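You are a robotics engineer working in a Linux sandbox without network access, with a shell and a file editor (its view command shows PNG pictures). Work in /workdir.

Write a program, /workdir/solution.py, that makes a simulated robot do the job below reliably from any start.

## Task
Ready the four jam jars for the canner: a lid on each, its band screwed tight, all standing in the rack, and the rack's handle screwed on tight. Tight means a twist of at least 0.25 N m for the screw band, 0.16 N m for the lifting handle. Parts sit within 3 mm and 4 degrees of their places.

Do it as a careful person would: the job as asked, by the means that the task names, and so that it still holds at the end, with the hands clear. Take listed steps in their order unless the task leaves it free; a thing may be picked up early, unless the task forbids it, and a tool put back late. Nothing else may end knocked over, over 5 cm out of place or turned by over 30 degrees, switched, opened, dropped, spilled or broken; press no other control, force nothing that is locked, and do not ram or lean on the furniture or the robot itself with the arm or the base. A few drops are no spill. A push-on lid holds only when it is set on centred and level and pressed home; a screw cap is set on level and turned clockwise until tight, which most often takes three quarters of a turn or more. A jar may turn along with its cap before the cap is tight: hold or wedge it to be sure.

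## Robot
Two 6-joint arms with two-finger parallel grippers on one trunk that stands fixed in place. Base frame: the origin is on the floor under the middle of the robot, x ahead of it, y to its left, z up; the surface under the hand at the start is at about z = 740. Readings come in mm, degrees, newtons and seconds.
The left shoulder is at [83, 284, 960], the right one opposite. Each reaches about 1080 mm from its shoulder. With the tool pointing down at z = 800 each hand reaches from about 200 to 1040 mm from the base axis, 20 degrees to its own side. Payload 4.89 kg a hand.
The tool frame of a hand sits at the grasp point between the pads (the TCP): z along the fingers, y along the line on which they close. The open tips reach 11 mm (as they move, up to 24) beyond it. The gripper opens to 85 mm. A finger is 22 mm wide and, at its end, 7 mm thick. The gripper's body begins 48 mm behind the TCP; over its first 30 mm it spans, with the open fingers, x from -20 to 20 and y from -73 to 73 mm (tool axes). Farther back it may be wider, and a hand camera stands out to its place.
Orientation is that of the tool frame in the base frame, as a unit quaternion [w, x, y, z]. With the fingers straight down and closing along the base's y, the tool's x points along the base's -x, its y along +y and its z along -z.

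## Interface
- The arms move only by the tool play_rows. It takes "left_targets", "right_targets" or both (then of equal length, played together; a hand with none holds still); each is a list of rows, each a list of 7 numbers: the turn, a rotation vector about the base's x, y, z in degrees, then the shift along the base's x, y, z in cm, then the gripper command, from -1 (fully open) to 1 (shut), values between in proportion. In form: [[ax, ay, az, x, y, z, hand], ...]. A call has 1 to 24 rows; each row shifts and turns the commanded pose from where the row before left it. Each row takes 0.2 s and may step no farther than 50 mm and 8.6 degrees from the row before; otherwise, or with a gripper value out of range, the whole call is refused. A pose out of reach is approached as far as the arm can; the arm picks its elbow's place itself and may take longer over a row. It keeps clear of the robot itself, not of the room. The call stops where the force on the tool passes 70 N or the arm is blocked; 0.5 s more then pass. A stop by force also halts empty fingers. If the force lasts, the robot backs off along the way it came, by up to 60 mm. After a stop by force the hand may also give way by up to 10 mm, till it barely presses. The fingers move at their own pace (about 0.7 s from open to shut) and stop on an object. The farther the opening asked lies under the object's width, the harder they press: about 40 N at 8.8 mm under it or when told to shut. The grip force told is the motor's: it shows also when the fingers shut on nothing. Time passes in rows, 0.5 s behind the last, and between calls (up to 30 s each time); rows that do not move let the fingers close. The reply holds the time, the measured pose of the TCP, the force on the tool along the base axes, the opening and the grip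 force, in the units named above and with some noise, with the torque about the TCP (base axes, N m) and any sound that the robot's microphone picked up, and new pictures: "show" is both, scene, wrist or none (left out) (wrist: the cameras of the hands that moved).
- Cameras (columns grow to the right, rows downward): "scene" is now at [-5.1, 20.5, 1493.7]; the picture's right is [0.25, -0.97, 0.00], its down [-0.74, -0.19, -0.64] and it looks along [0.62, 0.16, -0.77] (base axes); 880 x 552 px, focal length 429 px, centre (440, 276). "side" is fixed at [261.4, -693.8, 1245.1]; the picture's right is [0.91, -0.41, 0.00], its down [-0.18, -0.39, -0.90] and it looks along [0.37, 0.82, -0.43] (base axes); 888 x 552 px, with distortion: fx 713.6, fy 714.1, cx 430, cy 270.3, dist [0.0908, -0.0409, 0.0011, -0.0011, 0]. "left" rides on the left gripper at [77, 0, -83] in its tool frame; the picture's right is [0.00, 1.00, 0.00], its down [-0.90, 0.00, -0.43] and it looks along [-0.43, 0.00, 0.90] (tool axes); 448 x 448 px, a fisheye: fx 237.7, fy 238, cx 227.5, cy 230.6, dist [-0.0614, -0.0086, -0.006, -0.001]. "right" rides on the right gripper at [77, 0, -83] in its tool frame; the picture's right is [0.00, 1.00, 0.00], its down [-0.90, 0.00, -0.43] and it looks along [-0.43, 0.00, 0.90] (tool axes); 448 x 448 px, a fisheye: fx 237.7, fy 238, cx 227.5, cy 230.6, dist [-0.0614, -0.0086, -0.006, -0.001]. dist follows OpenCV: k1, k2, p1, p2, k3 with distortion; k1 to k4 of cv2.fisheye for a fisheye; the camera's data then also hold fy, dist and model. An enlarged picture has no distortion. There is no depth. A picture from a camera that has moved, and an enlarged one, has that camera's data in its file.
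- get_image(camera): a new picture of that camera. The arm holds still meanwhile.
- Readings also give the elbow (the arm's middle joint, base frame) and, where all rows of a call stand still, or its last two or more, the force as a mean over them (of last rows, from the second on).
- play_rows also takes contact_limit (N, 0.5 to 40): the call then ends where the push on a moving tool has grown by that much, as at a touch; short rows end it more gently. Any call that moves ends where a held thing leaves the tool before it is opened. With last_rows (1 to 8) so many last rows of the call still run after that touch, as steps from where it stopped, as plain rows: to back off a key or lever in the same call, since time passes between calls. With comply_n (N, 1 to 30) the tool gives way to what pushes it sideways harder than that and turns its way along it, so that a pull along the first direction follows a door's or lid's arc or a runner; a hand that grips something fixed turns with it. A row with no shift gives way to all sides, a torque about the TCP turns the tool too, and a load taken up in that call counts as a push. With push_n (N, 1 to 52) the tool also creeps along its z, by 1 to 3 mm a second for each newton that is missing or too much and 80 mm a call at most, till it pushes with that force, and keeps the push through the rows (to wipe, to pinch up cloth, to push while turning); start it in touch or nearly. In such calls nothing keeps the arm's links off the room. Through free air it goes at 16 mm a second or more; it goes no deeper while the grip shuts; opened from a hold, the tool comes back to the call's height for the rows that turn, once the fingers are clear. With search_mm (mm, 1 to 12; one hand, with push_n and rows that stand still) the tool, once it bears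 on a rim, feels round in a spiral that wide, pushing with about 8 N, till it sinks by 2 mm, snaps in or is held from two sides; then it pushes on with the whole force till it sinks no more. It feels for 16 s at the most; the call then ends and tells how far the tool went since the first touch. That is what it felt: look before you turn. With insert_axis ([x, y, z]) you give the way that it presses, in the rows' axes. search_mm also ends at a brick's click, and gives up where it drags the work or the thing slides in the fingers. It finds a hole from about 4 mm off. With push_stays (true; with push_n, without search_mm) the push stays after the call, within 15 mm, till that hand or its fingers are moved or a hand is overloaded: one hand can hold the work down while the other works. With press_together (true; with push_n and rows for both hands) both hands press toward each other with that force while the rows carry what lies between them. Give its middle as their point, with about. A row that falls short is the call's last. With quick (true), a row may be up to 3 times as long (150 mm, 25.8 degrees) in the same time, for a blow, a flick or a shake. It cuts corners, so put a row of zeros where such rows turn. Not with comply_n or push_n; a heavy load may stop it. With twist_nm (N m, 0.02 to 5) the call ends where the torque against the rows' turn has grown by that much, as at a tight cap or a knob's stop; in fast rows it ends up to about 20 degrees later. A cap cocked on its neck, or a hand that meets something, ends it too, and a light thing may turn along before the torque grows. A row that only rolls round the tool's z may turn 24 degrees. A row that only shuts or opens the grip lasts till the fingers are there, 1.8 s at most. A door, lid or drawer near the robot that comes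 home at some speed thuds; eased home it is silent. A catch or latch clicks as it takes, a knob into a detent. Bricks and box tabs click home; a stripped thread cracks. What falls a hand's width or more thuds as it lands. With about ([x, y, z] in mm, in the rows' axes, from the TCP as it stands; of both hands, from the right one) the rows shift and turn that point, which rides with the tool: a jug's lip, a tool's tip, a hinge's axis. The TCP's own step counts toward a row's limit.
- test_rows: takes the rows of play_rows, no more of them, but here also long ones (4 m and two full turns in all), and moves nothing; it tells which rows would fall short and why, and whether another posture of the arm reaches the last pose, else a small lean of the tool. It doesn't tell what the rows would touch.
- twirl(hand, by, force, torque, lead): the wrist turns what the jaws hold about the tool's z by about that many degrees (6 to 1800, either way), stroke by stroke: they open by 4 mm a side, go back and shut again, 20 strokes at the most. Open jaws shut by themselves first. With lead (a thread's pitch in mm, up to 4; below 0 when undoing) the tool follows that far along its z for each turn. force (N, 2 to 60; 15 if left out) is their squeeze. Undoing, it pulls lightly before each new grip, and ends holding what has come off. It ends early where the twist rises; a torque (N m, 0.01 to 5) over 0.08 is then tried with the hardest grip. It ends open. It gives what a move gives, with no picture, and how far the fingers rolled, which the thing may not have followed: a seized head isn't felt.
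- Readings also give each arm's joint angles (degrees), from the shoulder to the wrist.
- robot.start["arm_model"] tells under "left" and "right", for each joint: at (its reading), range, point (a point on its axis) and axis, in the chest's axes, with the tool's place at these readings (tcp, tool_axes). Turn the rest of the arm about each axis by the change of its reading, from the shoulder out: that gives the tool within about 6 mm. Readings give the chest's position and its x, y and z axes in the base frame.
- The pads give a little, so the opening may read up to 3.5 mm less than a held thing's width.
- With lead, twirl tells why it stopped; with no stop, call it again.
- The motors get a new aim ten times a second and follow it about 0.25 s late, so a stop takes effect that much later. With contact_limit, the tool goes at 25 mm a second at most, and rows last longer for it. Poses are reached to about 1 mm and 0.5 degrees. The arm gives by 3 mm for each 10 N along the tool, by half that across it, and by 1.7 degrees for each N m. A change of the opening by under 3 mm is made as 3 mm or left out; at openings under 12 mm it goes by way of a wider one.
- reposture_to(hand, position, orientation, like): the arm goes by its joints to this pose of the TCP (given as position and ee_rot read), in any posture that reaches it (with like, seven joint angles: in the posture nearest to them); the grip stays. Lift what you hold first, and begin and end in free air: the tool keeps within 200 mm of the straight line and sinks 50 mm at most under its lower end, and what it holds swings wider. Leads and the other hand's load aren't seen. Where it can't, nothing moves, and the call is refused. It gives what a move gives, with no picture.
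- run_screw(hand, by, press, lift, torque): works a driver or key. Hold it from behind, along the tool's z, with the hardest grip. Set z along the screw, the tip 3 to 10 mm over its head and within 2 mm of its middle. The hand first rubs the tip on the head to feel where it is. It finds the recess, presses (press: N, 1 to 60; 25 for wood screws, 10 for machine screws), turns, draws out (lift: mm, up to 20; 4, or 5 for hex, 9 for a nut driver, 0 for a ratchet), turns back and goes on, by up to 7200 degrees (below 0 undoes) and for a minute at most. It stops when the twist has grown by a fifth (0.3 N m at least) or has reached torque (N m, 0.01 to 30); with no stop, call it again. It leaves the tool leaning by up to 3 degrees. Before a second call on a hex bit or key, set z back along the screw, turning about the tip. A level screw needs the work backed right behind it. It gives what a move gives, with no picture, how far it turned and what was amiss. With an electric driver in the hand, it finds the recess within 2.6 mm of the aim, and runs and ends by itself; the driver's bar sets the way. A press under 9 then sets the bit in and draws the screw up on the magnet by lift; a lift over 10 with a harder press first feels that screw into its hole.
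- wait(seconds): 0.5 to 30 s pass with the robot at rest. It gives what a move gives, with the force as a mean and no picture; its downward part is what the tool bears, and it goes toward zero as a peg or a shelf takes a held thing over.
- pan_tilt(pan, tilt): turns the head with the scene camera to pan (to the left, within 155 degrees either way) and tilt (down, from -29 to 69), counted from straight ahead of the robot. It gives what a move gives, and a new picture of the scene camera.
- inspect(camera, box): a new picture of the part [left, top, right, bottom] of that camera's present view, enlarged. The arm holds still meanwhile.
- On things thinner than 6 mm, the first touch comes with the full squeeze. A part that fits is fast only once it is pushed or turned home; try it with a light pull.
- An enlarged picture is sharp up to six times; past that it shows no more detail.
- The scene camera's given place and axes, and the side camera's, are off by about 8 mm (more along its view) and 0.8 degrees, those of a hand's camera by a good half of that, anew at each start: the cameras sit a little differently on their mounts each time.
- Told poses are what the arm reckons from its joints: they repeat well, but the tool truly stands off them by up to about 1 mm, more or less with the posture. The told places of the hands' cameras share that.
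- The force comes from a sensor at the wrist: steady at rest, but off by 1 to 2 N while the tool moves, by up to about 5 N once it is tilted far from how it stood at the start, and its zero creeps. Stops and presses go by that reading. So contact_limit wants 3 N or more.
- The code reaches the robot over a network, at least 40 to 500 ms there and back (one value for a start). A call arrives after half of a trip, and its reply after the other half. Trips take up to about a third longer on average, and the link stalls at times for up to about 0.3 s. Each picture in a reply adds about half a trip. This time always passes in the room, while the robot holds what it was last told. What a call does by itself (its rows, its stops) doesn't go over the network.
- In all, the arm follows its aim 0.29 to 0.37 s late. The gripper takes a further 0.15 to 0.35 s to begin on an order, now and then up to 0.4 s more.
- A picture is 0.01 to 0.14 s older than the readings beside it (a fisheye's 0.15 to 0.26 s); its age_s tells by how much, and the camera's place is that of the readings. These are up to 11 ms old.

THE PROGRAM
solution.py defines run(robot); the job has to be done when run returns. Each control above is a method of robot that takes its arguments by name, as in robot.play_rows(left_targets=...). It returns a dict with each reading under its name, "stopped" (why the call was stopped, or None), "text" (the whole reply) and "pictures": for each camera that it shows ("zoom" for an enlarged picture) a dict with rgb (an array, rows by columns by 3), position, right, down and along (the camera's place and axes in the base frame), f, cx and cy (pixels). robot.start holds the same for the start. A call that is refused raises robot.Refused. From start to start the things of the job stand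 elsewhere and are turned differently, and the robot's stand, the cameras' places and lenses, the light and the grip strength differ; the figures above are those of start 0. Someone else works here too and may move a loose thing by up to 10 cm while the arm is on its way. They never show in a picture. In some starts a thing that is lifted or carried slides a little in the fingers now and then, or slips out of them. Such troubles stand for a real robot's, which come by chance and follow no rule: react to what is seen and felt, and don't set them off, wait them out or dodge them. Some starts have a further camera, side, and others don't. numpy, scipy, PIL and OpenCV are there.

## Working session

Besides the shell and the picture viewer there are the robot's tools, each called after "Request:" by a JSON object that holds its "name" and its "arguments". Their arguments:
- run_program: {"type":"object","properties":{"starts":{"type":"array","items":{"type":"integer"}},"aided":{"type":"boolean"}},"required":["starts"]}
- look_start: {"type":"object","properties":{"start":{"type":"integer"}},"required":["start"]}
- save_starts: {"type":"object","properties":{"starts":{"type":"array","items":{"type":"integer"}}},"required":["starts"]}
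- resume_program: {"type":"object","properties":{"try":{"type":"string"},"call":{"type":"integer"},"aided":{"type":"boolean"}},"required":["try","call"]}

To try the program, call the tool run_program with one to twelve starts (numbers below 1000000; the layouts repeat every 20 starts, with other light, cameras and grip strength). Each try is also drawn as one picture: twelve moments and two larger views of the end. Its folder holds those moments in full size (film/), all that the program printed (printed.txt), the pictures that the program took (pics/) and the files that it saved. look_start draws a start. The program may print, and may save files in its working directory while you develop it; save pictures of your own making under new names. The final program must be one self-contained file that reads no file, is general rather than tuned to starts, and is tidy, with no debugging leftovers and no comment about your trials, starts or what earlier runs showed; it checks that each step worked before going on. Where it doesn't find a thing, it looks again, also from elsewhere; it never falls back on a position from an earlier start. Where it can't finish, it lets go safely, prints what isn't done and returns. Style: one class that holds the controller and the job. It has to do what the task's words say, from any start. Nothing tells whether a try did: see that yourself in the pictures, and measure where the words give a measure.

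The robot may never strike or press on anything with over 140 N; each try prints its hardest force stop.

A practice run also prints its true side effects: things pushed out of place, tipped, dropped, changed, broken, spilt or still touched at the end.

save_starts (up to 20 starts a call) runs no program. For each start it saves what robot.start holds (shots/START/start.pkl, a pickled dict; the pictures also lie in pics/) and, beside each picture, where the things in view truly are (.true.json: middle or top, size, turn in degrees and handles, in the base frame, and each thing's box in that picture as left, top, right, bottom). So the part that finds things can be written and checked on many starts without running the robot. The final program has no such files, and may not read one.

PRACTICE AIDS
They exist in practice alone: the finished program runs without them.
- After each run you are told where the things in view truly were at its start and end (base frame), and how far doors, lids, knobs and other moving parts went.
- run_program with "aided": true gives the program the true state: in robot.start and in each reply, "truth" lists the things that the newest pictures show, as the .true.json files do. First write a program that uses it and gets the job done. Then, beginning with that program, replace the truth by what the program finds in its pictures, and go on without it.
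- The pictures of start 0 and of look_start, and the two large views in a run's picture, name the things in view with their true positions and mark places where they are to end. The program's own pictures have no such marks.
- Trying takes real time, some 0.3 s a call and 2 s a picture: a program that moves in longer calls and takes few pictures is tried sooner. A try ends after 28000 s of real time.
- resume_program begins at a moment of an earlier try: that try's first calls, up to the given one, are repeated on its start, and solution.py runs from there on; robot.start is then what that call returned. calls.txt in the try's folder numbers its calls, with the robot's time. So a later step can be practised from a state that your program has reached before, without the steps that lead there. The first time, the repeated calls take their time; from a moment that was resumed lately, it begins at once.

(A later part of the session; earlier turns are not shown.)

```bash
cd /workdir; ls; ls dev; cat runs/026_start250/log.txt | head -200
```

```text
__pycache__
dev
pics
runs
shots
solution.py
start0
tmp
a1.py
a2.py
a3.py
a4.py
base.py
build.sh
c1.py
c10.py
c11.py
c12.py
c13.py
c14.py
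c15.py
c2.py
c20.py
c21.py
c22.py
c23.py
c24.py
c25.py
c26.py
c27.py
c28.py
c29.py
c3.py
c30.py
c4.py
c5.py
c6.py
c7.py
c8.py
c9.py
calls.py
ds.py
e1.py
e2.py
e3.py
e4.py
e5.py
e6.py
e7.py
e8.py
hook.py
lay.py
lib.py
m2.py
m3.py
m4.py
m5.py
meta.py
mont.py
o.py
p0.py
p1.py
p2.py
p3.py
p4.py
p5.py
p6.py
raw.py
rv.py
stats.py
sub.py
t1.py
t2.py
t3.py
t4.py
v.py
v2.py
v3.py
x1.py
x2.py
x3.py
x4.py
x5.py
  63 #41 calib right [0.27, 0.33, -0.23, 0.59, 3.42, 3.66]
  90 #57 calib left [-0.22, 0.13, -1.05, 0.84, -1.21, 6.51]
  90 #57 stock missing [] 
     rack[443.6 122.7 740. ] t0 s1.23
     jar[724.  561.  787.6] t5 s1.52
     jar[677.1 387.2 785.6] t2 s1.43
     jar[573.3 313.3 786.1] t3 s1.36
     jar[732.9 206.3 769.5] t88 s1.15
     lid[ 622.  -134.3  766. ] t1 s1.55
     lid[ 531.5 -225.   765.2] t5 s1.55
     lid[ 531.5 -134.4  765.2] t4 s1.54
     lid[ 621.9 -224.7  765.6] t3 s1.53
     band[645.6 569.6 758.1] t3 s1.69
     band[ 513.6 -395.8  758.9] t4 s1.56
     band[450.8 552.1 756.1] t20 s1.40
     band[ 450.5 -240.8  753.7] t17 s1.28
     handle[592.7 -59.1 807.1] t1 s1.08
  90 #57 TO_STATION 
 126 #61   look l jar[571.4 315.9 776.8] t180 s0.83 d [-1.9  2.7  3.9] n4  ERR[-0.6 -0.  -0. ]/t0
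 136 #64   grip l w 56.0 tilt 0 off [ 0.2  0.3 -0. ] F [-0.6, -0.8, 3.0]
 136 #65   ref [ 0.9 -0.6  0.2] 0.2deg s0.59  TRUE[ 0.2  0.3 -0. ]/t0
 149 #70   lower l jar 0.3 F [0.3, -0.1, -2.4] touch
 154 #74   look l jar[310.4 -65.4 777. ] t180 s0.81 d [ 0.6  0.1 -0. ] n2  ERR[ 0.6  0.1 -0. ]/t0
 154 #74 PUT_ON lid
 168 #79   look r lid[ 532.  -224.8  766. ] t0 s1.34 d [0.5 0.2 0.8] n3  ERR[ 0.   0.2 -0. ]/t0
 178 #85   grip r w 48.4 tilt 0 off [ 0.4 -0.8  0.3] F [0.6, 0.1, 0.5]
 178 #86   ref [-0.5 -0.4  0.9] 3.2deg s0.88  TRUE[-0.2 -0.6  0. ]/t1
 184 #89   look r jar[308.6 -66.4 781. ] t0 s1.57 d [-0.  -0.4  0. ] n1  ERR[ 0.6 -0.4 -0. ]/t0
 184 #90   load r lid slide [-0.4 -0.1 -0.4] 0.8deg s0.88/0.68  ['0.68', '0.69', '0.70']  TRUE[-0.4  0.  -0.4]/t1
 188 #92   lower r lid 0.8 F [0.0, -0.7, 0.7] touch
 193 #96   look r lid[308.2 -66.3 822.5] t0 s1.42 d [-0.4  0.1  0.5] n1  ERR[ 0.2 -0.3  0.5]/t0
 193 #96 PUT_ON band
 203 #100   look r band[ 514.7 -395.5  757.5] t0 s1.50 d [ 1.1  0.4 -1.4] n3  ERR[ 0.7  0.5 -0.5]/t0
 215 #107   grip r w 56.8 tilt 0 off [0.7 0.2 0.4] F [0.6, -0.1, 0.9]
 215 #108   ref [-0.  -0.3 -1.3] 0.1deg s1.19  TRUE[ 0.9 -0.3 -0.5]/t0
 221 #111   look r lidded[308.3 -66.  781. ] t0 s1.40 d [-0.2  0.4  0. ] n1  ERR[ 0.3  0.  -0. ]/t0
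 221 #112   load r band slide [0.5 0.  0.2] 0.1deg s1.19/1.13  ['1.13']  TRUE[ 0.8 -0.7 -1.1]/t1
 227 #114   lower r band -0.4 F [-0.8, 0.0, -0.3] touch
 231 #118   look r band[307.6 -66.7 826.1] t0 s1.67 d [-0.8 -0.8  0.1] n1  ERR[-0.4  0.3  0.1]/t0
 231 #118 TIGHTEN 
 239 #121   look r banded[307.4 -66.3 781. ] t0 s1.18 d [-1.  -0.3  0. ] n1  ERR[-0.6  0.7 -0. ]/t0
 250 #127   grip r w 55.6 tilt 81 off [-0.3 -0.   0.8] F [2.4, 0.9, 1.5]
 254 #129   look l band[307.4 -66.3 825.9] t0 s1.69 d [ 0.1  0.  -0.1] n1  ERR[ 0.4  0.7 -0.1]/t0
 265 #136   grip l w 56.8 tilt 0 off [-0.4  0.1  0.7] F [0.1, 0.4, -0.1]
 275 #138     turn -295 roll -126 M 0.06 p [307.1 -67.2 836.6] F [-3.9, 1.1, 7.6] 
 293 #145     turn -206 roll -37 M 0.04 p [307.8 -67.  835.2] F [-1.8, -4.3, 9.0] 
 297 #146     turn -89 roll -80 M -0.11 p [307.3 -67.  834.1] F [-1.8, 0.7, 1.8] stop
 298 #147     turn -2 roll -81 M 0.22 p [307.4 -67.1 834.1] F [-1.7, 2.3, 12.8] 
 299 #148     turn -1 roll -82 M 0.29 p [307.5 -67.2 834. ] F [-2.5, 2.8, 13.3] 
 300 #149     turn -1 roll -83 M 0.37 p [307.5 -67.2 834. ] F [-2.8, 2.3, 10.1] 
 301 #150     turn -1 roll -84 M 0.35 p [307.6 -67.3 833.9] F [-2.4, 2.6, 10.7] 
 302 #151     turn -1 roll -84 M 0.41 p [307.6 -67.3 833.7] F [-2.4, 1.9, 9.9] 
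 303 #152     turn -1 roll -86 M 0.43 p [307.5 -67.7 833.3] F [-1.6, 2.8, 9.2] 
 304 #153     turn -1 roll -87 M 0.43 p [307.5 -67.7 833. ] F [-2.8, 2.4, 10.5] 
 305 #154     turn -1 roll -87 M 0.44 p [307.5 -67.8 832.8] F [-2.3, 2.1, 8.1] 
 306 #155     turn -1 roll -89 M 0.39 p [307.6 -67.7 832.5] F [-1.9, 1.6, 9.8] 
 307 #156     turn -1 roll -90 M 0.39 p [307.7 -67.4 832.3] F [-0.9, -0.6, 8.3] 
 308 #157     turn -1 roll -91 M 0.33 p [307.8 -67.5 832. ] F [-1.8, 2.0, 10.1] 
 310 #158     turn -1 roll -92 M 0.38 p [307.6 -67.5 831.6] F [-2.1, 1.7, 7.1] 
 310 #159     turn -1 roll -93 M 0.3 p [307.6 -67.6 831.2] F [-2.5, 1.7, 9.7] 
 312 #160     turn -1 roll -94 M 0.28 p [307.7 -67.5 830.8] F [-2.0, 1.6, 10.0] 
 313 #161     turn -1 roll -95 M 0.32 p [307.7 -67.5 830.6] F [-2.2, 1.9, 8.0] 
 314 #162     turn -1 roll -96 M 0.24 p [307.9 -67.3 830.4] F [-1.7, -1.1, 9.3] 
 315 #163     turn -1 roll -97 M 0.22 p [307.7 -67.6 830.1] F [-0.2, 2.2, 9.0] 
 316 #164     turn -1 roll -98 M 0.11 p [307.7 -67.4 829.4] F [-1.1, -0.3, 9.5] 
 317 #165     turn -2 roll -100 M 0.11 p [307.4 -67.6 829. ] F [-0.6, 1.4, 6.6] 
 318 #166     turn -2 roll -102 M 0.38 p [307.5 -67.6 828.7] F [-2.0, 2.0, 9.9] 
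 319 #167     turn -1 roll -103 M 0.41 p [307.6 -67.6 828.5] F [-1.2, 2.0, 9.3] 
 320 #168     turn -1 roll -104 M 0.51 p [307.6 -67.6 828.4] F [-1.3, 2.1, 10.0] 
 326 #172   look l band[307.1 -66.8 820.6] t0 s1.54 d [-0.3 -0.5  0.6] n1  ERR[-0.9  0.2  0.6]/t0
 330 #174 TO_RACK 
 337 #177   look l closed[306.9 -67.  781. ] t0 s1.60 d [-0.3 -0.3  0. ] n1  ERR[-1.1 -0.  -0. ]/t0
 347 #182   grip l w 56.0 tilt 0 off [-0.3  0.1 -0.2] F [1.1, 0.3, -0.6]
 347 #183   ref [ 0.5 -0.5  1.3] 1.3deg s1.31  TRUE[ 0.1 -0.3 -0. ]/t0
 352 #186   look l rack[440.2 123.9 740. ] t0 s1.49 d [-3.4  1.2  0. ] n1  ERR[-0.8 -1.1  0. ]/t0
 352 #187   load l closed slide [-0.7  0.   0.1] 0.5deg s1.31/1.36  ['1.36']  TRUE[ 0.6 -0.4 -0.1]/t1
 361 #191   lower l closed 0.0 F [0.1, -0.5, -2.4] touch
 365 #195   look l closed[504.5 126.6 789. ] t0 s1.62 d [ 0.8 -0.1 -0. ] n1  ERR[-0.5 -0.4 -0. ]/t0
 365 #195 TO_STATION 
 373 #199   look l jar[675.  388.1 790. ] t0 s1.38 d [-2.1  0.9  4.4] n3  ERR[ 0.   1.1 -0. ]/t0
 386 #206   grip l w 56.0 tilt 0 off [-0.8 -0.   0.3] F [-0.5, -0.4, 0.5]
 386 #207   ref [-0.9 -0.5  1. ] 1.7deg s0.64  TRUE[-1.1 -0.1 -0. ]/t0
 402 #213   lower l jar 7.7 F [0.0, 1.1, -1.7] touch
 407 #217   look l jar[307.9 -66.3 775.8] t180 s0.81 d [-1.5 -0.9 -0. ] n2  ERR[-0.5  0.1 -0. ]/t0
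 407 #217 PUT_ON lid
 421 #222   look r lid[ 622.2 -224.7  766. ] t0 s1.34 d [0.3 0.  0.4] n3  ERR[ 0.2  0.3 -0. ]/t0
 432 #229   grip r w 48.4 tilt 0 off [ 0.4 -0.3  0.1] F [0.5, -0.1, 0.4]
 432 #230   ref [-1.  -0.4  1.4] 3.6deg s0.85  TRUE[ 0.3  0.5 -0. ]/t1
 438 #233   look r jar[306.6 -66.9 781. ] t0 s1.53 d [ 0.1 -0.   0. ] n1  ERR[-0.4  0.1 -0. ]/t0
 438 #234   load r lid slide [-0.2 -0.1  0.1] 1.0deg s0.85/0.92  ['0.92']  TRUE[-0.3 -0.4 -0.3]/t1
 444 #238   lower r lid 0.3 F [-0.5, -1.3, -0.3] touch
 449 #242   look r lid[306.2 -67.2 822. ] t0 s1.43 d [-0.4 -0.3 -0. ] n1  ERR[-0.8 -0.2 -0. ]/t0
 449 #242 PUT_ON band
 461 #247   look l band[451.7 554.1 757.3] t15 s1.60 d [0.8 2.  1.2] n3  ERR[-0.3  0.1  0.3]/t16
 472 #254   grip l w 56.8 tilt 10 off [-0.7 -0.2 -0.6] F [0.3, 0.2, -0.4]
 472 #255   ref [-0.3 -0.5 -0. ] 0.5deg s1.36  TRUE[-0.3  0.2  0.3]/t15
 480 #258   look l lidded[305.9 -66.7 781. ] t0 s1.14 d [-0.7  0.2  0. ] n1  ERR[-1.1  0.3 -0. ]/t0
 480 #259   load l band slide [ 0.1 -0.   0.1] 0.5deg s1.36/1.38  ['1.38']  TRUE[-0.9 -0.2  0.3]/t1
 487 #263   lower l band 0.9 F [-0.4, 1.7, 0.4] touch
 491 #267   look l band[305.  -66.3 827. ] t0 s1.85 d [-1.   0.4  1. ] n1  ERR[-1.  -0.3  1. ]/t0
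 491 #267 TIGHTEN 
 500 #270   look r banded[305.3 -66.3 781. ] t0 s1.18 d [-0.7  0.4  0. ] n1  ERR[-0.7 -0.3 -0. ]/t0
 510 #275   grip r w 55.6 tilt 81 off [ 0.9  0.5 -0.4] F [2.0, 0.4, 1.7]
 515 #277   look l band[305.4 -65.9 826.6] t0 s1.70 d [0.1 0.4 0.6] n1  ERR[-0.6  0.1  0.6]/t0
 524 #283   grip l w 56.0 tilt 0 off [ 0.6 -0.2 -0.3] F [-0.5, 0.3, 0.3]
 533 #285     turn -295 roll -126 M 0.04 p [305.5 -66.1 838.2] F [4.7, -1.0, 11.1] 
 551 #291     turn -205 roll -36 M 0.04 p [305.8 -66.4 836.2] F [-0.6, -1.0, 9.9] 
 555 #292     turn -90 roll -80 M -0.19 p [305.5 -66.2 835.7] F [-0.2, -0.3, 0.3] stop
 556 #293     turn -2 roll -81 M 0.24 p [305.6 -66.3 835.7] F [-1.7, 1.7, 12.8] 
 558 #294     turn -1 roll -82 M 0.25 p [305.7 -66.3 835.7] F [-2.2, 1.6, 10.5] 
 558 #295     turn -1 roll -83 M 0.29 p [305.7 -66.4 835.6] F [-1.3, 1.2, 9.7] 
 560 #296     turn -1 roll -84 M 0.19 p [305.8 -66.4 835.5] F [-2.1, 1.8, 11.8] 
 561 #297     turn -1 roll -85 M 0.21 p [305.8 -66.5 835.4] F [-2.7, 2.7, 11.1] 
 562 #298     turn -1 roll -86 M 0.42 p [305.9 -66.6 835.3] F [-3.0, 2.5, 10.8] 
 563 #299     turn -1 roll -87 M 0.58 p [306.  -67.  835.1] F [-1.8, 1.4, 9.0] 
 568 #303   look l band[305.2 -66.3 820.4] t0 s1.59 d [-0.2 -0.5  0.4] n1  ERR[-0.8  0.7  0.4]/t0
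 572 #305 TO_RACK 
 579 #308   look l closed[305.  -66.7 781. ] t0 s1.49 d [-0.2 -0.4  0. ] n1  ERR[-1.   0.3 -0. ]/t0
 589 #314   grip l w 56.0 tilt 0 off [-0.2  0.2  0.1] F [-0.1, -0.6, -0.5]
 589 #315   ref [ 1.1 -0.5  1.1] 1.5deg s1.31  TRUE[1.2 0.2 0. ]/t0
 594 #318   look l rack[439.5 124.6 740. ] t0 s1.65 d [-0.6  0.8  0. ] n1  ERR[-1.5 -0.4  0. ]/t0
 594 #319   load l closed slide [-0.9 -0.1  0. ] 0.7deg s1.31/1.34  ['1.34']  TRUE[0.9 0.3 0.1]/t0
 602 #322   lower l closed -0.0 F [-0.3, -0.3, -2.8] touch
 606 #326   look l closed[442.7  60.8 789. ] t0 s1.69 d [ 0.6 -0.2 -0. ] n1  ERR[-0.3 -0.2 -0. ]/t0
 606 #326 TO_STATION 
 615 #330   look l jar[725.2 558.2 790. ] t0 s1.33 d [ 1.2 -2.8  2.4] n3  ERR[-0.8 -0.8 -0. ]/t0
 627 #336   grip l w 56.0 tilt 15 off [0.3 0.3 0.1] F [0.7, -0.2, -0.6]
 627 #337   ref [ 0.6 -0.3  0.8] 0.2deg s0.86  TRUE[0.8 0.5 0.2]/t0
 642 #343   lower l jar 28.2 F [0.0, 0.9, -2.7] touch
 647 #347   look l jar[310.5 -67.8 781. ] t0 s1.51 d [ 2.5 -1.8 -0. ] n1  ERR[-0.5  0.2 -0. ]/t0
 647 #347 PUT_ON lid
 659 #352   look r lid[ 622.2 -134.8  766. ] t0 s1.34 d [ 0.3 -0.5  0. ] n3  ERR[ 0.2  0.2 -0. ]/t0
 668 #357   grip r w 48.4 tilt 0 off [-0.5  0.4 -0.2] F [-0.1, -0.5, -0.1]
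 668 #358   ref [-1.1 -0.2  1.6] 3.8deg s0.89  TRUE[ 0.2 -0.1  0. ]/t0
 674 #361   look r jar[310.8 -67.5 781. ] t0 s1.54 d [0.2 0.3 0. ] n1  ERR[-0.2  0.5 -0. ]/t0
 674 #362   load r lid slide [-0.1 -0.1  0.1] 1.3deg s0.89/0.81  ['0.81']  TRUE[ 0.3 -0.3  0.5]/t1
 679 #364   lower r lid 0.4 F [0.0, 0.1, -0.1] touch
 683 #368   look r lid[310.8 -67.4 822.3] t0 s1.43 d [0.  0.1 0.3] n1  ERR[-0.2 -0.4  0.3]/t0
 683 #368 PUT_ON band
 695 #373   look l band[647.6 569.5 757.5] t0 s1.43 d [ 2.  -0.1 -0.6] n3  ERR[ 0.6  0.5 -0.5]/t0
 704 #378   grip l w 56.8 tilt 10 off [-0.1  0.4  0. ] F [-0.6, 0.8, 0.3]
 704 #379   ref [-0.2 -0.4 -1.5] 0.1deg s1.07  TRUE[ 0.4  0.2 -0.6]/t0
 713 #383   look l lidded[310.8 -67.8 781. ] t0 s1.36 d [ 0.  -0.3  0. ] n1  ERR[-0.2  0.2 -0. ]/t0
 713 #384   load l band slide [ 0.3  0.  -0.2] 0.2deg s1.07/1.10  ['1.10']  TRUE[-0.3 -0.  -0.3]/t0
 718 #386   lower l band -0.7 F [0.3, -0.7, 0.4] touch
 723 #390   look l band[311.1 -68.3 826.2] t0 s1.62 d [ 0.3 -0.5  0.2] n1  ERR[ 0.1 -0.3  0.2]/t0
 723 #390 TIGHTEN 
 731 #393   look r banded[310.8 -67.1 781. ] t0 s1.17 d [0.  0.6 0. ] n1  ERR[-0.2  0.9 -0. ]/t0
 741 #398   grip r w 55.6 tilt 81 off [-0.3  0.   0.7] F [1.8, 0.6, 2.1]
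 746 #400   look l band[310.8 -67.7 826.4] t0 s1.70 d [-0.  -0.5  0.4] n1  ERR[-0.2  0.3  0.4]/t0
 756 #407   grip l w 56.0 tilt 0 off [-0.2 -0.1  0.2] F [-0.1, 0.3, -0.3]
 765 #409     turn -295 roll -126 M 0.04 p [310.7 -68.6 837.9] F [-2.4, 2.4, 9.8] 
 783 #416     turn -205 roll -37 M 0.05 p [311.3 -69.1 836.3] F [-1.0, -0.6, 9.8] 
 787 #417     turn -90 roll -81 M -0.15 p [310.2 -68.7 835.8] F [-1.0, 1.1, 1.3] stop
 788 #418     turn -2 roll -82 M 0.09 p [310.5 -68.8 835.7] F [-0.6, 1.5, 10.9] 
 789 #419     turn -2 roll -84 M 0.16 p [310.6 -68.9 835.5] F [-2.2, 2.6, 12.4] 
 790 #420     turn -1 roll -85 M 0.24 p [310.6 -69.  835.4] F [-2.2, 3.1, 12.5] 
 791 #421     turn -1 roll -86 M 0.45 p [310.7 -69.  835.3] F [-2.5, 2.8, 12.3] 
 792 #422     turn -1 roll -87 M 0.47 p [311.  -69.1 835.2] F [-0.4, 0.6, 9.2] 
 793 #423     turn -1 roll -88 M 0.52 p [311.  -69.1 835.1] F [-2.2, 0.9, 10.2] 
 798 #427   look l band[310.7 -68.  820.4] t0 s1.58 d [-0.1 -0.3  0.4] n1  ERR[-0.3  0.   0.4]/t0
 802 #429 TO_RACK 
 809 #432   look l closed[310.7 -68.1 781. ] t0 s1.47 d [ 0.  -0.1  0. ] n1  ERR[-0.3 -0.1 -0. ]/t0
 818 #437   grip l w 56.0 tilt 0 off [ 0.3  0.7 -0.4] F [-0.2, 0.3, 0.2]
 818 #438   ref [ 1.  -0.6 -1.6] 0.6deg s1.24  TRUE[ 0.3 -0.9  0. ]/t0
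 824 #441   look l rack[441.6 124.7 740. ] t0 s1.26 d [2. 0. 0.] n1  ERR[ 0.6 -0.3  0. ]/t0
 824 #442   load l closed slide [-0.6  0.   0.3] 0.8deg s1.24/1.36  ['1.36']  TRUE[ 0.6 -0.5  0.1]/t1
 833 #446   lower l closed 0.2 F [1.1, 1.1, -2.2] touch
 838 #450   look l closed[438.5 188.7 789. ] t0 s1.64 d [-0.1  0.5 -0. ] n1  ERR[-0.5 -0.3 -0. ]/t0
 838 #450 TO_STATION 
 850 #455   look r jar[731.1 213.9 765.3] t80 s0.72 d [-3.  -1.6 -0.4] n4  ERR[-0.1  0.6  1.1]/t90
 859 #458   grip r w 56.0 tilt 31 off [ 0.1  0.  -0.5] F [0.5, 0.2, 2.7]
 859 #459   ref [ 0.2 -0.2  0.1] 0.6deg s0.88  TRUE[ 1.1 -0.1  0.6]/t90
 874 #464   lower r jar -1.0 F [-1.0, -2.4, -2.8] touch
 879 #468   look r jar[307.9 -66.3 766.8] t180 s0.81 d [-0.   0.3 -0. ] n2  ERR[-0.   1.3 -0. ]/t0
 879 #468 PUT_ON lid
 886 #472   look r lid[ 532.  -135.1  766. ] t0 s1.36 d [ 0.5 -0.7  0.8] n3  ERR[-0.  -0.1 -0. ]/t0
 894 #476   grip r w 48.4 tilt 0 off [-0.3  0.1  0. ] F [-0.1, -0.3, 0.7]
 894 #477   ref [-0.8 -0.4  1.2] 3.5deg s0.86  TRUE[-0.1  0.1 -0. ]/t1
 896 #478    STOP stopped in row 5 (right hand): the held thing left the tool; the commanded pose is now the measured one
 896 #478 RAISED RuntimeError [('step', 1659), ('put_on', 1539), ('bring', 1448), ('fetch', 1353), ('line', 1050), ('follow', 1046), ('play', 1036)] ['lid[ 532.1 -135.2  766. ] t0 s1.36', 'lid[ 531.9 -135.1  766. ] t0 s1.35', 'lid[ 532.  -135.1  766. ] t0 s1.36']
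Trouble: the lid slipped out of the right hand
 944 #506 stock missing [] 
     closed[441.8 185.6 791. ] t2 s1.47
     jar[307.3 -67.5 778.6] t1 s1.37
     band[ 450.3 -240.7  756.1] t30 s1.29
     closed[509.2 124.1 790.6] t3 s1.22
     closed[441.4  62.7 790.8] t6 s1.21
     handle[592.8 -59.4 807.2] t0 s1.05
     rack[443.2 122.7 740. ] t0 s0.95
     lid[ 529.8 -131.3  765.3] t4 s1.54
 944 #506 PUT_ON lid
 956 #510   look r lid[ 530.3 -131.3  772.1] t180 s0.95 d [ 0.6 -0.2  0.7] n4  ERR[ 0.3  0.5 -0. ]/t0
 965 #515   grip r w 48.0 tilt 0 off [-0.2  0.1 -1.1] F [-1.0, 0.0, 0.1]
 965 #516   ref [-0.5 -0.2  0.7] 3.0deg s0.90  TRUE[ 0.7 -0.5  0. ]/t1
 967 #517    STOP stopped in row 5 (right hand): the held thing left the tool; the commanded pose is now the measured one
 967 #517 RAISED RuntimeError [('step', 1659), ('put_on', 1539), ('bring', 1448), ('fetch', 1353), ('line', 1050), ('follow', 1046), ('play', 1036)] ['lid[ 530.5 -131.5  766. ] t0 s1.25', 'lid[ 530.3 -131.5  766. ] t0 s1.25', 'lid[ 530.3 -131.5  766. ] t0 s1.25', 'lid[ 530.3 -131.3  772.1] t180 s0.95']
Trouble: the lid slipped out of the right hand
1016 #545 stock missing [] 
     closed[441.6 184.5 791. ] t4 s1.50
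```

```bash
cd /workdir; cat dev/p5.py
```

```text
# ---------------------------------------------------------------- the arms and the space round them

LINK = 56.0                         # radius of the balls that cover an arm


def shoulder(hand):
    return np.array([60.0, 420.0 * SIDE[hand], 960.0])


def posture(hand, tool):
    """For poses of the tool: the wrist's roll, the least angle to a joint's limit, and points along the arm."""
    side, base, x, z = SIDE[hand], shoulder(hand), tool.axes[..., 0], tool.axes[..., 2]
    wrist = tool.place - 242 * z
    swing = np.degrees(np.arctan2(wrist[..., 1] - base[1], wrist[..., 0] - base[0])
                       + side * np.arcsin(134 / np.maximum(level_distance(wrist, base), 135)))
    ahead, inward = heading(swing), heading(swing - 90 * side)
    link = side * unit(np.cross(inward, z))
    knuckle = wrist - 100 * link
    out, up = dot(knuckle - base, ahead), knuckle[..., 2] - base[2]
    fold = np.arccos(np.clip((out ** 2 + up ** 2 - 425 ** 2 - 392 ** 2) / (2 * 425 * 392), -1, 1))
    lift = np.arctan2(out, up) - np.arctan2(392 * np.sin(fold), 425 + 392 * np.cos(fold))
    elbow = base + 425 * (np.sin(lift)[..., None] * ahead + np.cos(lift)[..., None] * UP)
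    fold, lift = np.degrees(fold), np.degrees(lift)
    pitch = (lift + fold + 166 - np.degrees(np.arctan2(dot(link, ahead), link[..., 2]))) % 360 - 76
    bend = angle_between(z, inward)
    roll = side * np.degrees(np.arctan2(dot(np.cross(link, x), z), -dot(link, x)))
    margin = np.min([fold - 12, 150 - fold, lift + 85, 102 - lift, pitch + 56, 263 - pitch,
                     bend - 12, 168 - bend, 170 - np.abs(roll)], 0)
    end = knuckle - 127 * inward
    points = [elbow + share * (end - elbow) for share in np.linspace(1, 0, 8)]
    points += [elbow + 134 * inward + share * (base - elbow) for share in (0, 0.2, 0.4)]
    points += [(end + knuckle) / 2, knuckle, (knuckle + wrist) / 2, wrist, wrist + 40 * z]
    return Record(roll=roll, margin=margin, points=np.stack(points, -2))


def hull(*widths):
    """Points that cover the hand at these openings, each with the room that it wants: rows of x, y, z, room."""
    boxes = gripper_boxes(max(widths))
    parts = [(box, 9, 0) for box in boxes[[0, 3]]] + [(box, 13, 0) for box in boxes[[1, 4]]]
    parts += [(box, 9, 0) for box in gripper_boxes(min(widths))[[0, 3]]]
    parts += [(box, 20, 4) for box in boxes[[2, 5, 6, 8, 9, 10]]]
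    rows = [[*point, room] for box, spacing, room in parts for point in box_points(box, spacing)]
    return np.array(rows + [[0, 0, z, 43] for z in (-115, -140, -165)])


def beyond(*excess):
    """The distance to a box from how far a point lies beyond its faces; below zero inside."""
    return np.linalg.norm(np.maximum(excess, 0), axis=0) + np.minimum(np.max(excess, 0), 0)


def distance_to(thing, points):
    offset = points - thing.centre
    if thing.kind == "rack":
        x, y, z = np.moveaxis(np.abs(offset @ np.array([thing.axis, np.cross(UP, thing.axis), UP]).T), -1, 0)
        return np.min([beyond(x - RACK_HALF, y - RACK_HALF, z - RACK_PLATE), beyond(np.hypot(x, y) - 12, z - 21),
                       beyond(np.abs(np.hypot(x - RING_OFFSET, y - RING_OFFSET) - 31.5) - 2, z - RING_TOP),
                       beyond(np.hypot(x, y) - 4, z - RING_TOP)], 0)
    height = offset @ thing.axis
    radial = np.linalg.norm(offset - height[..., None] * thing.axis, axis=-1)
    solids = SHAPES[thing.kind].solids + [(24.5, 33, 41)] * (thing.kind == "jar")
    return np.min([beyond(radial - radius, low - height, height - high) for radius, low, high in solids], 0)


def clearance(hand, tools, points, room, things, other):
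    """For a row of tool poses, how far the hull's points and the arm keep from everything (-50 out of reach)."""
    arm = posture(hand, tools)
    result, reached = np.full(len(tools.place), -50.0), arm.margin > -4
    if not reached.any():
        return result
    links = arm.points[reached]
    wants = np.concatenate([points[:, 3], np.full(links.shape[1], LINK)])
    body = tools.place[reached, None] + points[:, :3] @ tools.axes[reached].transpose(0, 2, 1)
    body = np.concatenate([body, links], 1)
    cells = (body - [*ROOM[0], TABLE]) / (3 * CELL)
    gap = ndimage.map_coordinates(room.space, np.moveaxis(cells, -1, 0), order=1, mode="nearest").astype(float)
    for thing in things:
        near = level_distance(body, thing.centre) < (220 if thing.kind == "rack" else 160)
        near &= body[..., 2] < thing.centre[2] + 170
        gap[near] = np.minimum(gap[near], distance_to(thing, body[near]))
    # The robot's trunk, the other hand and its arm, and the hand's own forearm.
    gap = np.minimum(gap, beyond(body[..., 0] - 150, np.abs(body[..., 1]) - 300, body[..., 2] - 1000))
    near = np.linalg.norm(body - other.place, axis=-1) < 330
    local = (body[near] - other.place) @ other.axes
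    for low, high in gripper_boxes(72):
        gap[near] = np.minimum(gap[near], beyond(*np.maximum(low - local, local - high).T))
    for ball in posture(OTHER[hand], other).points:
        gap = np.minimum(gap, np.linalg.norm(body - ball, axis=-1) - LINK - 25 - 0.75 * wants)
    for ball in np.moveaxis(links[:, :5], 1, 0):
        own = np.linalg.norm(body[:, :len(points) - 3] - ball[:, None], axis=-1) - 44
        gap[:, :len(points) - 3] = np.minimum(gap[:, :len(points) - 3], own)
    # The table's height is known well, so that a little room over it counts for more.
    over = body[..., 2] - look_up(room.floor, body)
    result[reached] = np.minimum(gap - wants, 3 * (over - wants)).min(1)
    return result


def blend(start, goal, step, long_way=False):
    """The poses from one to another, a row apart; what is upright in the hand at both ends stays so."""
    change = goal.axes @ start.axes.T
    yaw = wrap(2 * np.degrees(np.arctan2(*Rotation.from_matrix(change).as_quat()[2:])))
    tilt = turn_vector(turn(-yaw * UP) @ change)
    yaw -= 360 * np.sign(yaw) * long_way
    count = int(1 + max(np.linalg.norm(goal.place - start.place) / step, np.hypot(yaw, np.linalg.norm(tilt)) / 8.2))
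    shares = np.arange(1, count + 1)[:, None] / count
    return frame(start.place + shares * (goal.place - start.place),
                 turn(shares * yaw * UP) @ turn(shares * tilt) @ start.axes)


def joined(*paths):
    return frame(np.concatenate([path.place.reshape(-1, 3) for path in paths]),
                 np.concatenate([path.axes.reshape(-1, 3, 3) for path in paths]))


def one_of(tools, index):
    return frame(tools.place[index], tools.axes[index])


def routes(hand, start, goal):
    """Ways from one pose to another, the lowest and straightest first."""
    upright = [frame(end.place, align(end.axes[:, 2], -UP) @ end.axes) for end in (start, goal)]
    for pull, straighten in ((0, False), (0, True), (70, False), (70, True)):
        for height in (0, 840, 870, 900, 940, 990, 1050):
            if 0 < height < min(start.place[2], goal.place[2]) + 10:
                continue
            ends = []
            for end in upright if straighten else (start, goal):
                inward = unit((shoulder(hand) + [400, 0, 0] - end.place) * [1, 1, 0])
                ends.append(shifted(end, max(height - end.place[2], 0) * UP + pull * inward))
            for long_way in (False, True):
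                legs = [(start, ends[0], 25, False), (*ends, 40, long_way), (ends[1], goal, 14, False)]
                yield joined(start, *(blend(*leg) for leg in legs if np.abs(leg[0].place - leg[1].place).max() > 0.1
                                      or np.abs(leg[0].axes - leg[1].axes).max() > 0.002))


# ---------------------------------------------------------------- ways to take hold of things

# A grip closes on this width at a height on the thing's axis, with the fingertips that much deeper.
# The tool leans away from the axis by one of the leans, and comes in along its z from a way back.
def grip_kind(width, height, depth, back, leans, shut=0):
    return Record(width=width, height=height, depth=depth, back=back, leans=np.array(leans, float), shut=shut)


HOLD = grip_kind(56, 6, 7, 60, (81, 72))
GRIPS = {
    "jar": [grip_kind(56, 8, 12, 62, (0, 15, -15, 30, -30, 45, -45, 60, 70, -70, 90, -90, 110, -110, 125, -125))],
    "lidded": [grip_kind(56, 8, 12, 66, (0, 15, 30, 45, 60))],
    "banded": [HOLD],
    "closed": [grip_kind(57, 37, 6, 28, (0, 12, -12, 25, -25)), grip_kind(56, 0, 10, 62, (60, 70, 90, -90, 110, -110))],
    "lid": [grip_kind(48.6, 3, 4, 16, (0, 8, -8, 16, -16), shut=41), grip_kind(48.6, 1, 2.5, 16, (180,), shut=41)],
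    "band": [grip_kind(57, 2, depth, 24, (0, 10, -10, 20, -20, 32, -32)) for depth in (7, 3)]
            + [grip_kind(57, 0, 0.5, 38, (45, -45)), grip_kind(57, -2, 6, 24, (180, 165, 195))],
    "handle": [grip_kind(32, 52, 10, 30, (0,))] + [grip_kind(10, height, 6, 34, (45, 55, 65, 90, -90))
                                                    for height in (10, -12, 24)],
}
ROLLS = np.arange(0, 360, 15)
LIFT = 40.0                         # how far a thing is raised straight up once it is held


def grasps(thing, grip, leans, rolls):
    """The poses of the tool in this grip, for each lean and each roll about the thing's axis."""
    lean, roll = (a.reshape(-1, 1) for a in np.meshgrid(np.radians(leans), np.radians(rolls), indexing="ij"))
    first, second = across(thing.axis)
    radial = np.cos(roll) * first + np.sin(roll) * second
    z = np.sin(lean) * radial - np.cos(lean) * thing.axis
    x = np.cos(lean) * radial + np.sin(lean) * thing.axis
    place = thing.centre + grip.height * thing.axis + (grip.depth - tip_reach(grip.width)) * z
    return frame(place, np.stack([x, np.cross(z, x), z], -1))


def parking(hand):
    return frame([390, 400 * SIDE[hand], 1010], DOWN)


def rate(hand, thing, grip, room, things):
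    """The grasps of a thing and their worth, by lean and roll; below zero they can't be made."""
    tools = grasps(thing, grip, grip.leans, ROLLS)
    z, points = tools.axes[..., 2], hull(grip.width, grip.width + 14)
    margin = np.min([posture(hand, shifted(tools, step)).margin for step in (0, -grip.back * z, LIFT * UP)], 0)
    gap = np.where((margin > 0) & (z[:, 2] < -0.15), 15.0, -50.0)
    idle = shifted(parking(OTHER[hand]), [20, 25 * SIDE[hand], 0])
    for share in (0, 0.5, 1):
        good = gap > 0
        gap[good] = np.minimum(gap[good], clearance(hand, one_of(shifted(tools, -share * grip.back * z), good), points,
                                                    room, things, idle))
    eye = tools.place + tools.axes @ [77, 0, -190]
    sight = thing.centre + np.linspace(0.1, 0.5, 7)[:, None, None] * (eye - thing.centre)
    sight = np.min([distance_to(other, sight).min(0) for other in things if other.kind != "rack"] + [35 + 0 * gap], 0)
    worth = (20 + gap + 0.2 * np.minimum(margin, 20) + 0.1 * sight + 6 * -z[:, 2]
             - 14 * np.abs(tools.axes[:, 2, 1]) - 0.03 * np.repeat(np.abs(grip.leans), len(ROLLS)))
    for failed in room.failed:
        alike = np.abs(tools.axes[..., 1] @ failed.axes[:, 1]) > 0.8
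        worth = np.where(alike & (level_distance(tools.place, failed.place) < 25), 0.7 * worth, worth)
    return tools, np.where(gap > 1.5, worth, -100).reshape(len(grip.leans), -1)


def widest_sweep(hand, thing, grip, room, things, other):
    """The pose from which the hand can turn a thing farthest clockwise, and how far."""
    tools = grasps(thing, grip, [0], np.arange(720, 0, -5))
    free = clearance(hand, one_of(tools, slice(72)), hull(grip.width, grip.width + 12), room, things, other) > 2.5
    runs, count = ndimage.label(np.tile(free, 2) & (posture(hand, tools).margin > 0))
    if not count:
        return None, 0
    run = np.nonzero(runs == 1 + np.argmax(np.bincount(runs)[1:]))[0]
    return one_of(tools, run[0]), 5 * (min(len(run), 60) - 1)


def plan_hold(jar, room, things):
    """How one hand can hold a standing jar from the side while the other turns its band."""
    options = []
    for hand in HANDS:
        tools, worth = rate(hand, jar, HOLD, room, things)
        for index in np.nonzero((worth.ravel() > 0) & (tools.axes[:, 1, 2] * SIDE[hand] < -0.6))[0]:
            tool = one_of(tools, index)
            _, sweep = widest_sweep(OTHER[hand], pose("band", jar.centre + (BAND_REST - 3) * UP), GRIPS["band"][0],
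                                    room, things, tool)
            ease = min(posture(hand, shifted(tool, -125 * tool.axes[:, 2])).margin, 10)
            if sweep >= 70:
                options.append(Record(hand=hand, tool=tool, worth=worth.ravel()[index] + 0.05 * sweep + 0.3 * ease))
    return max(options, key=lambda option: option.worth, default=None)


def free_spots(room, things):
    """Bare places on the table that both hands reach, the roomiest first and well apart."""
    cells = grid()
    space = np.minimum(ndimage.distance_transform_edt(room.table) * CELL + 40,
                       ndimage.distance_transform_edt(room.bare) * CELL + 70)
    space[(space < 105) | (np.abs(cells[..., 1]) > 300)] = 0
    for thing in things:
        space = np.minimum(space, level_distance(cells, thing.centre) - 80 * (thing.kind == "rack"))
    for hand in HANDS:
        space[posture(hand, frame(cells + 110 * UP, down(0))).margin < 8] = 0
    score = np.where(space > 80, np.minimum(space, 150) - 0.05 * (cells[..., 0] + np.abs(cells[..., 1])), 0)
    spots = []
    while score.max() > 0 and len(spots) < 14:
        spots.append(cells[np.unravel_index(np.argmax(score), score.shape)])
        score[level_distance(cells, spots[-1]) < 50] = 0
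    return spots
```

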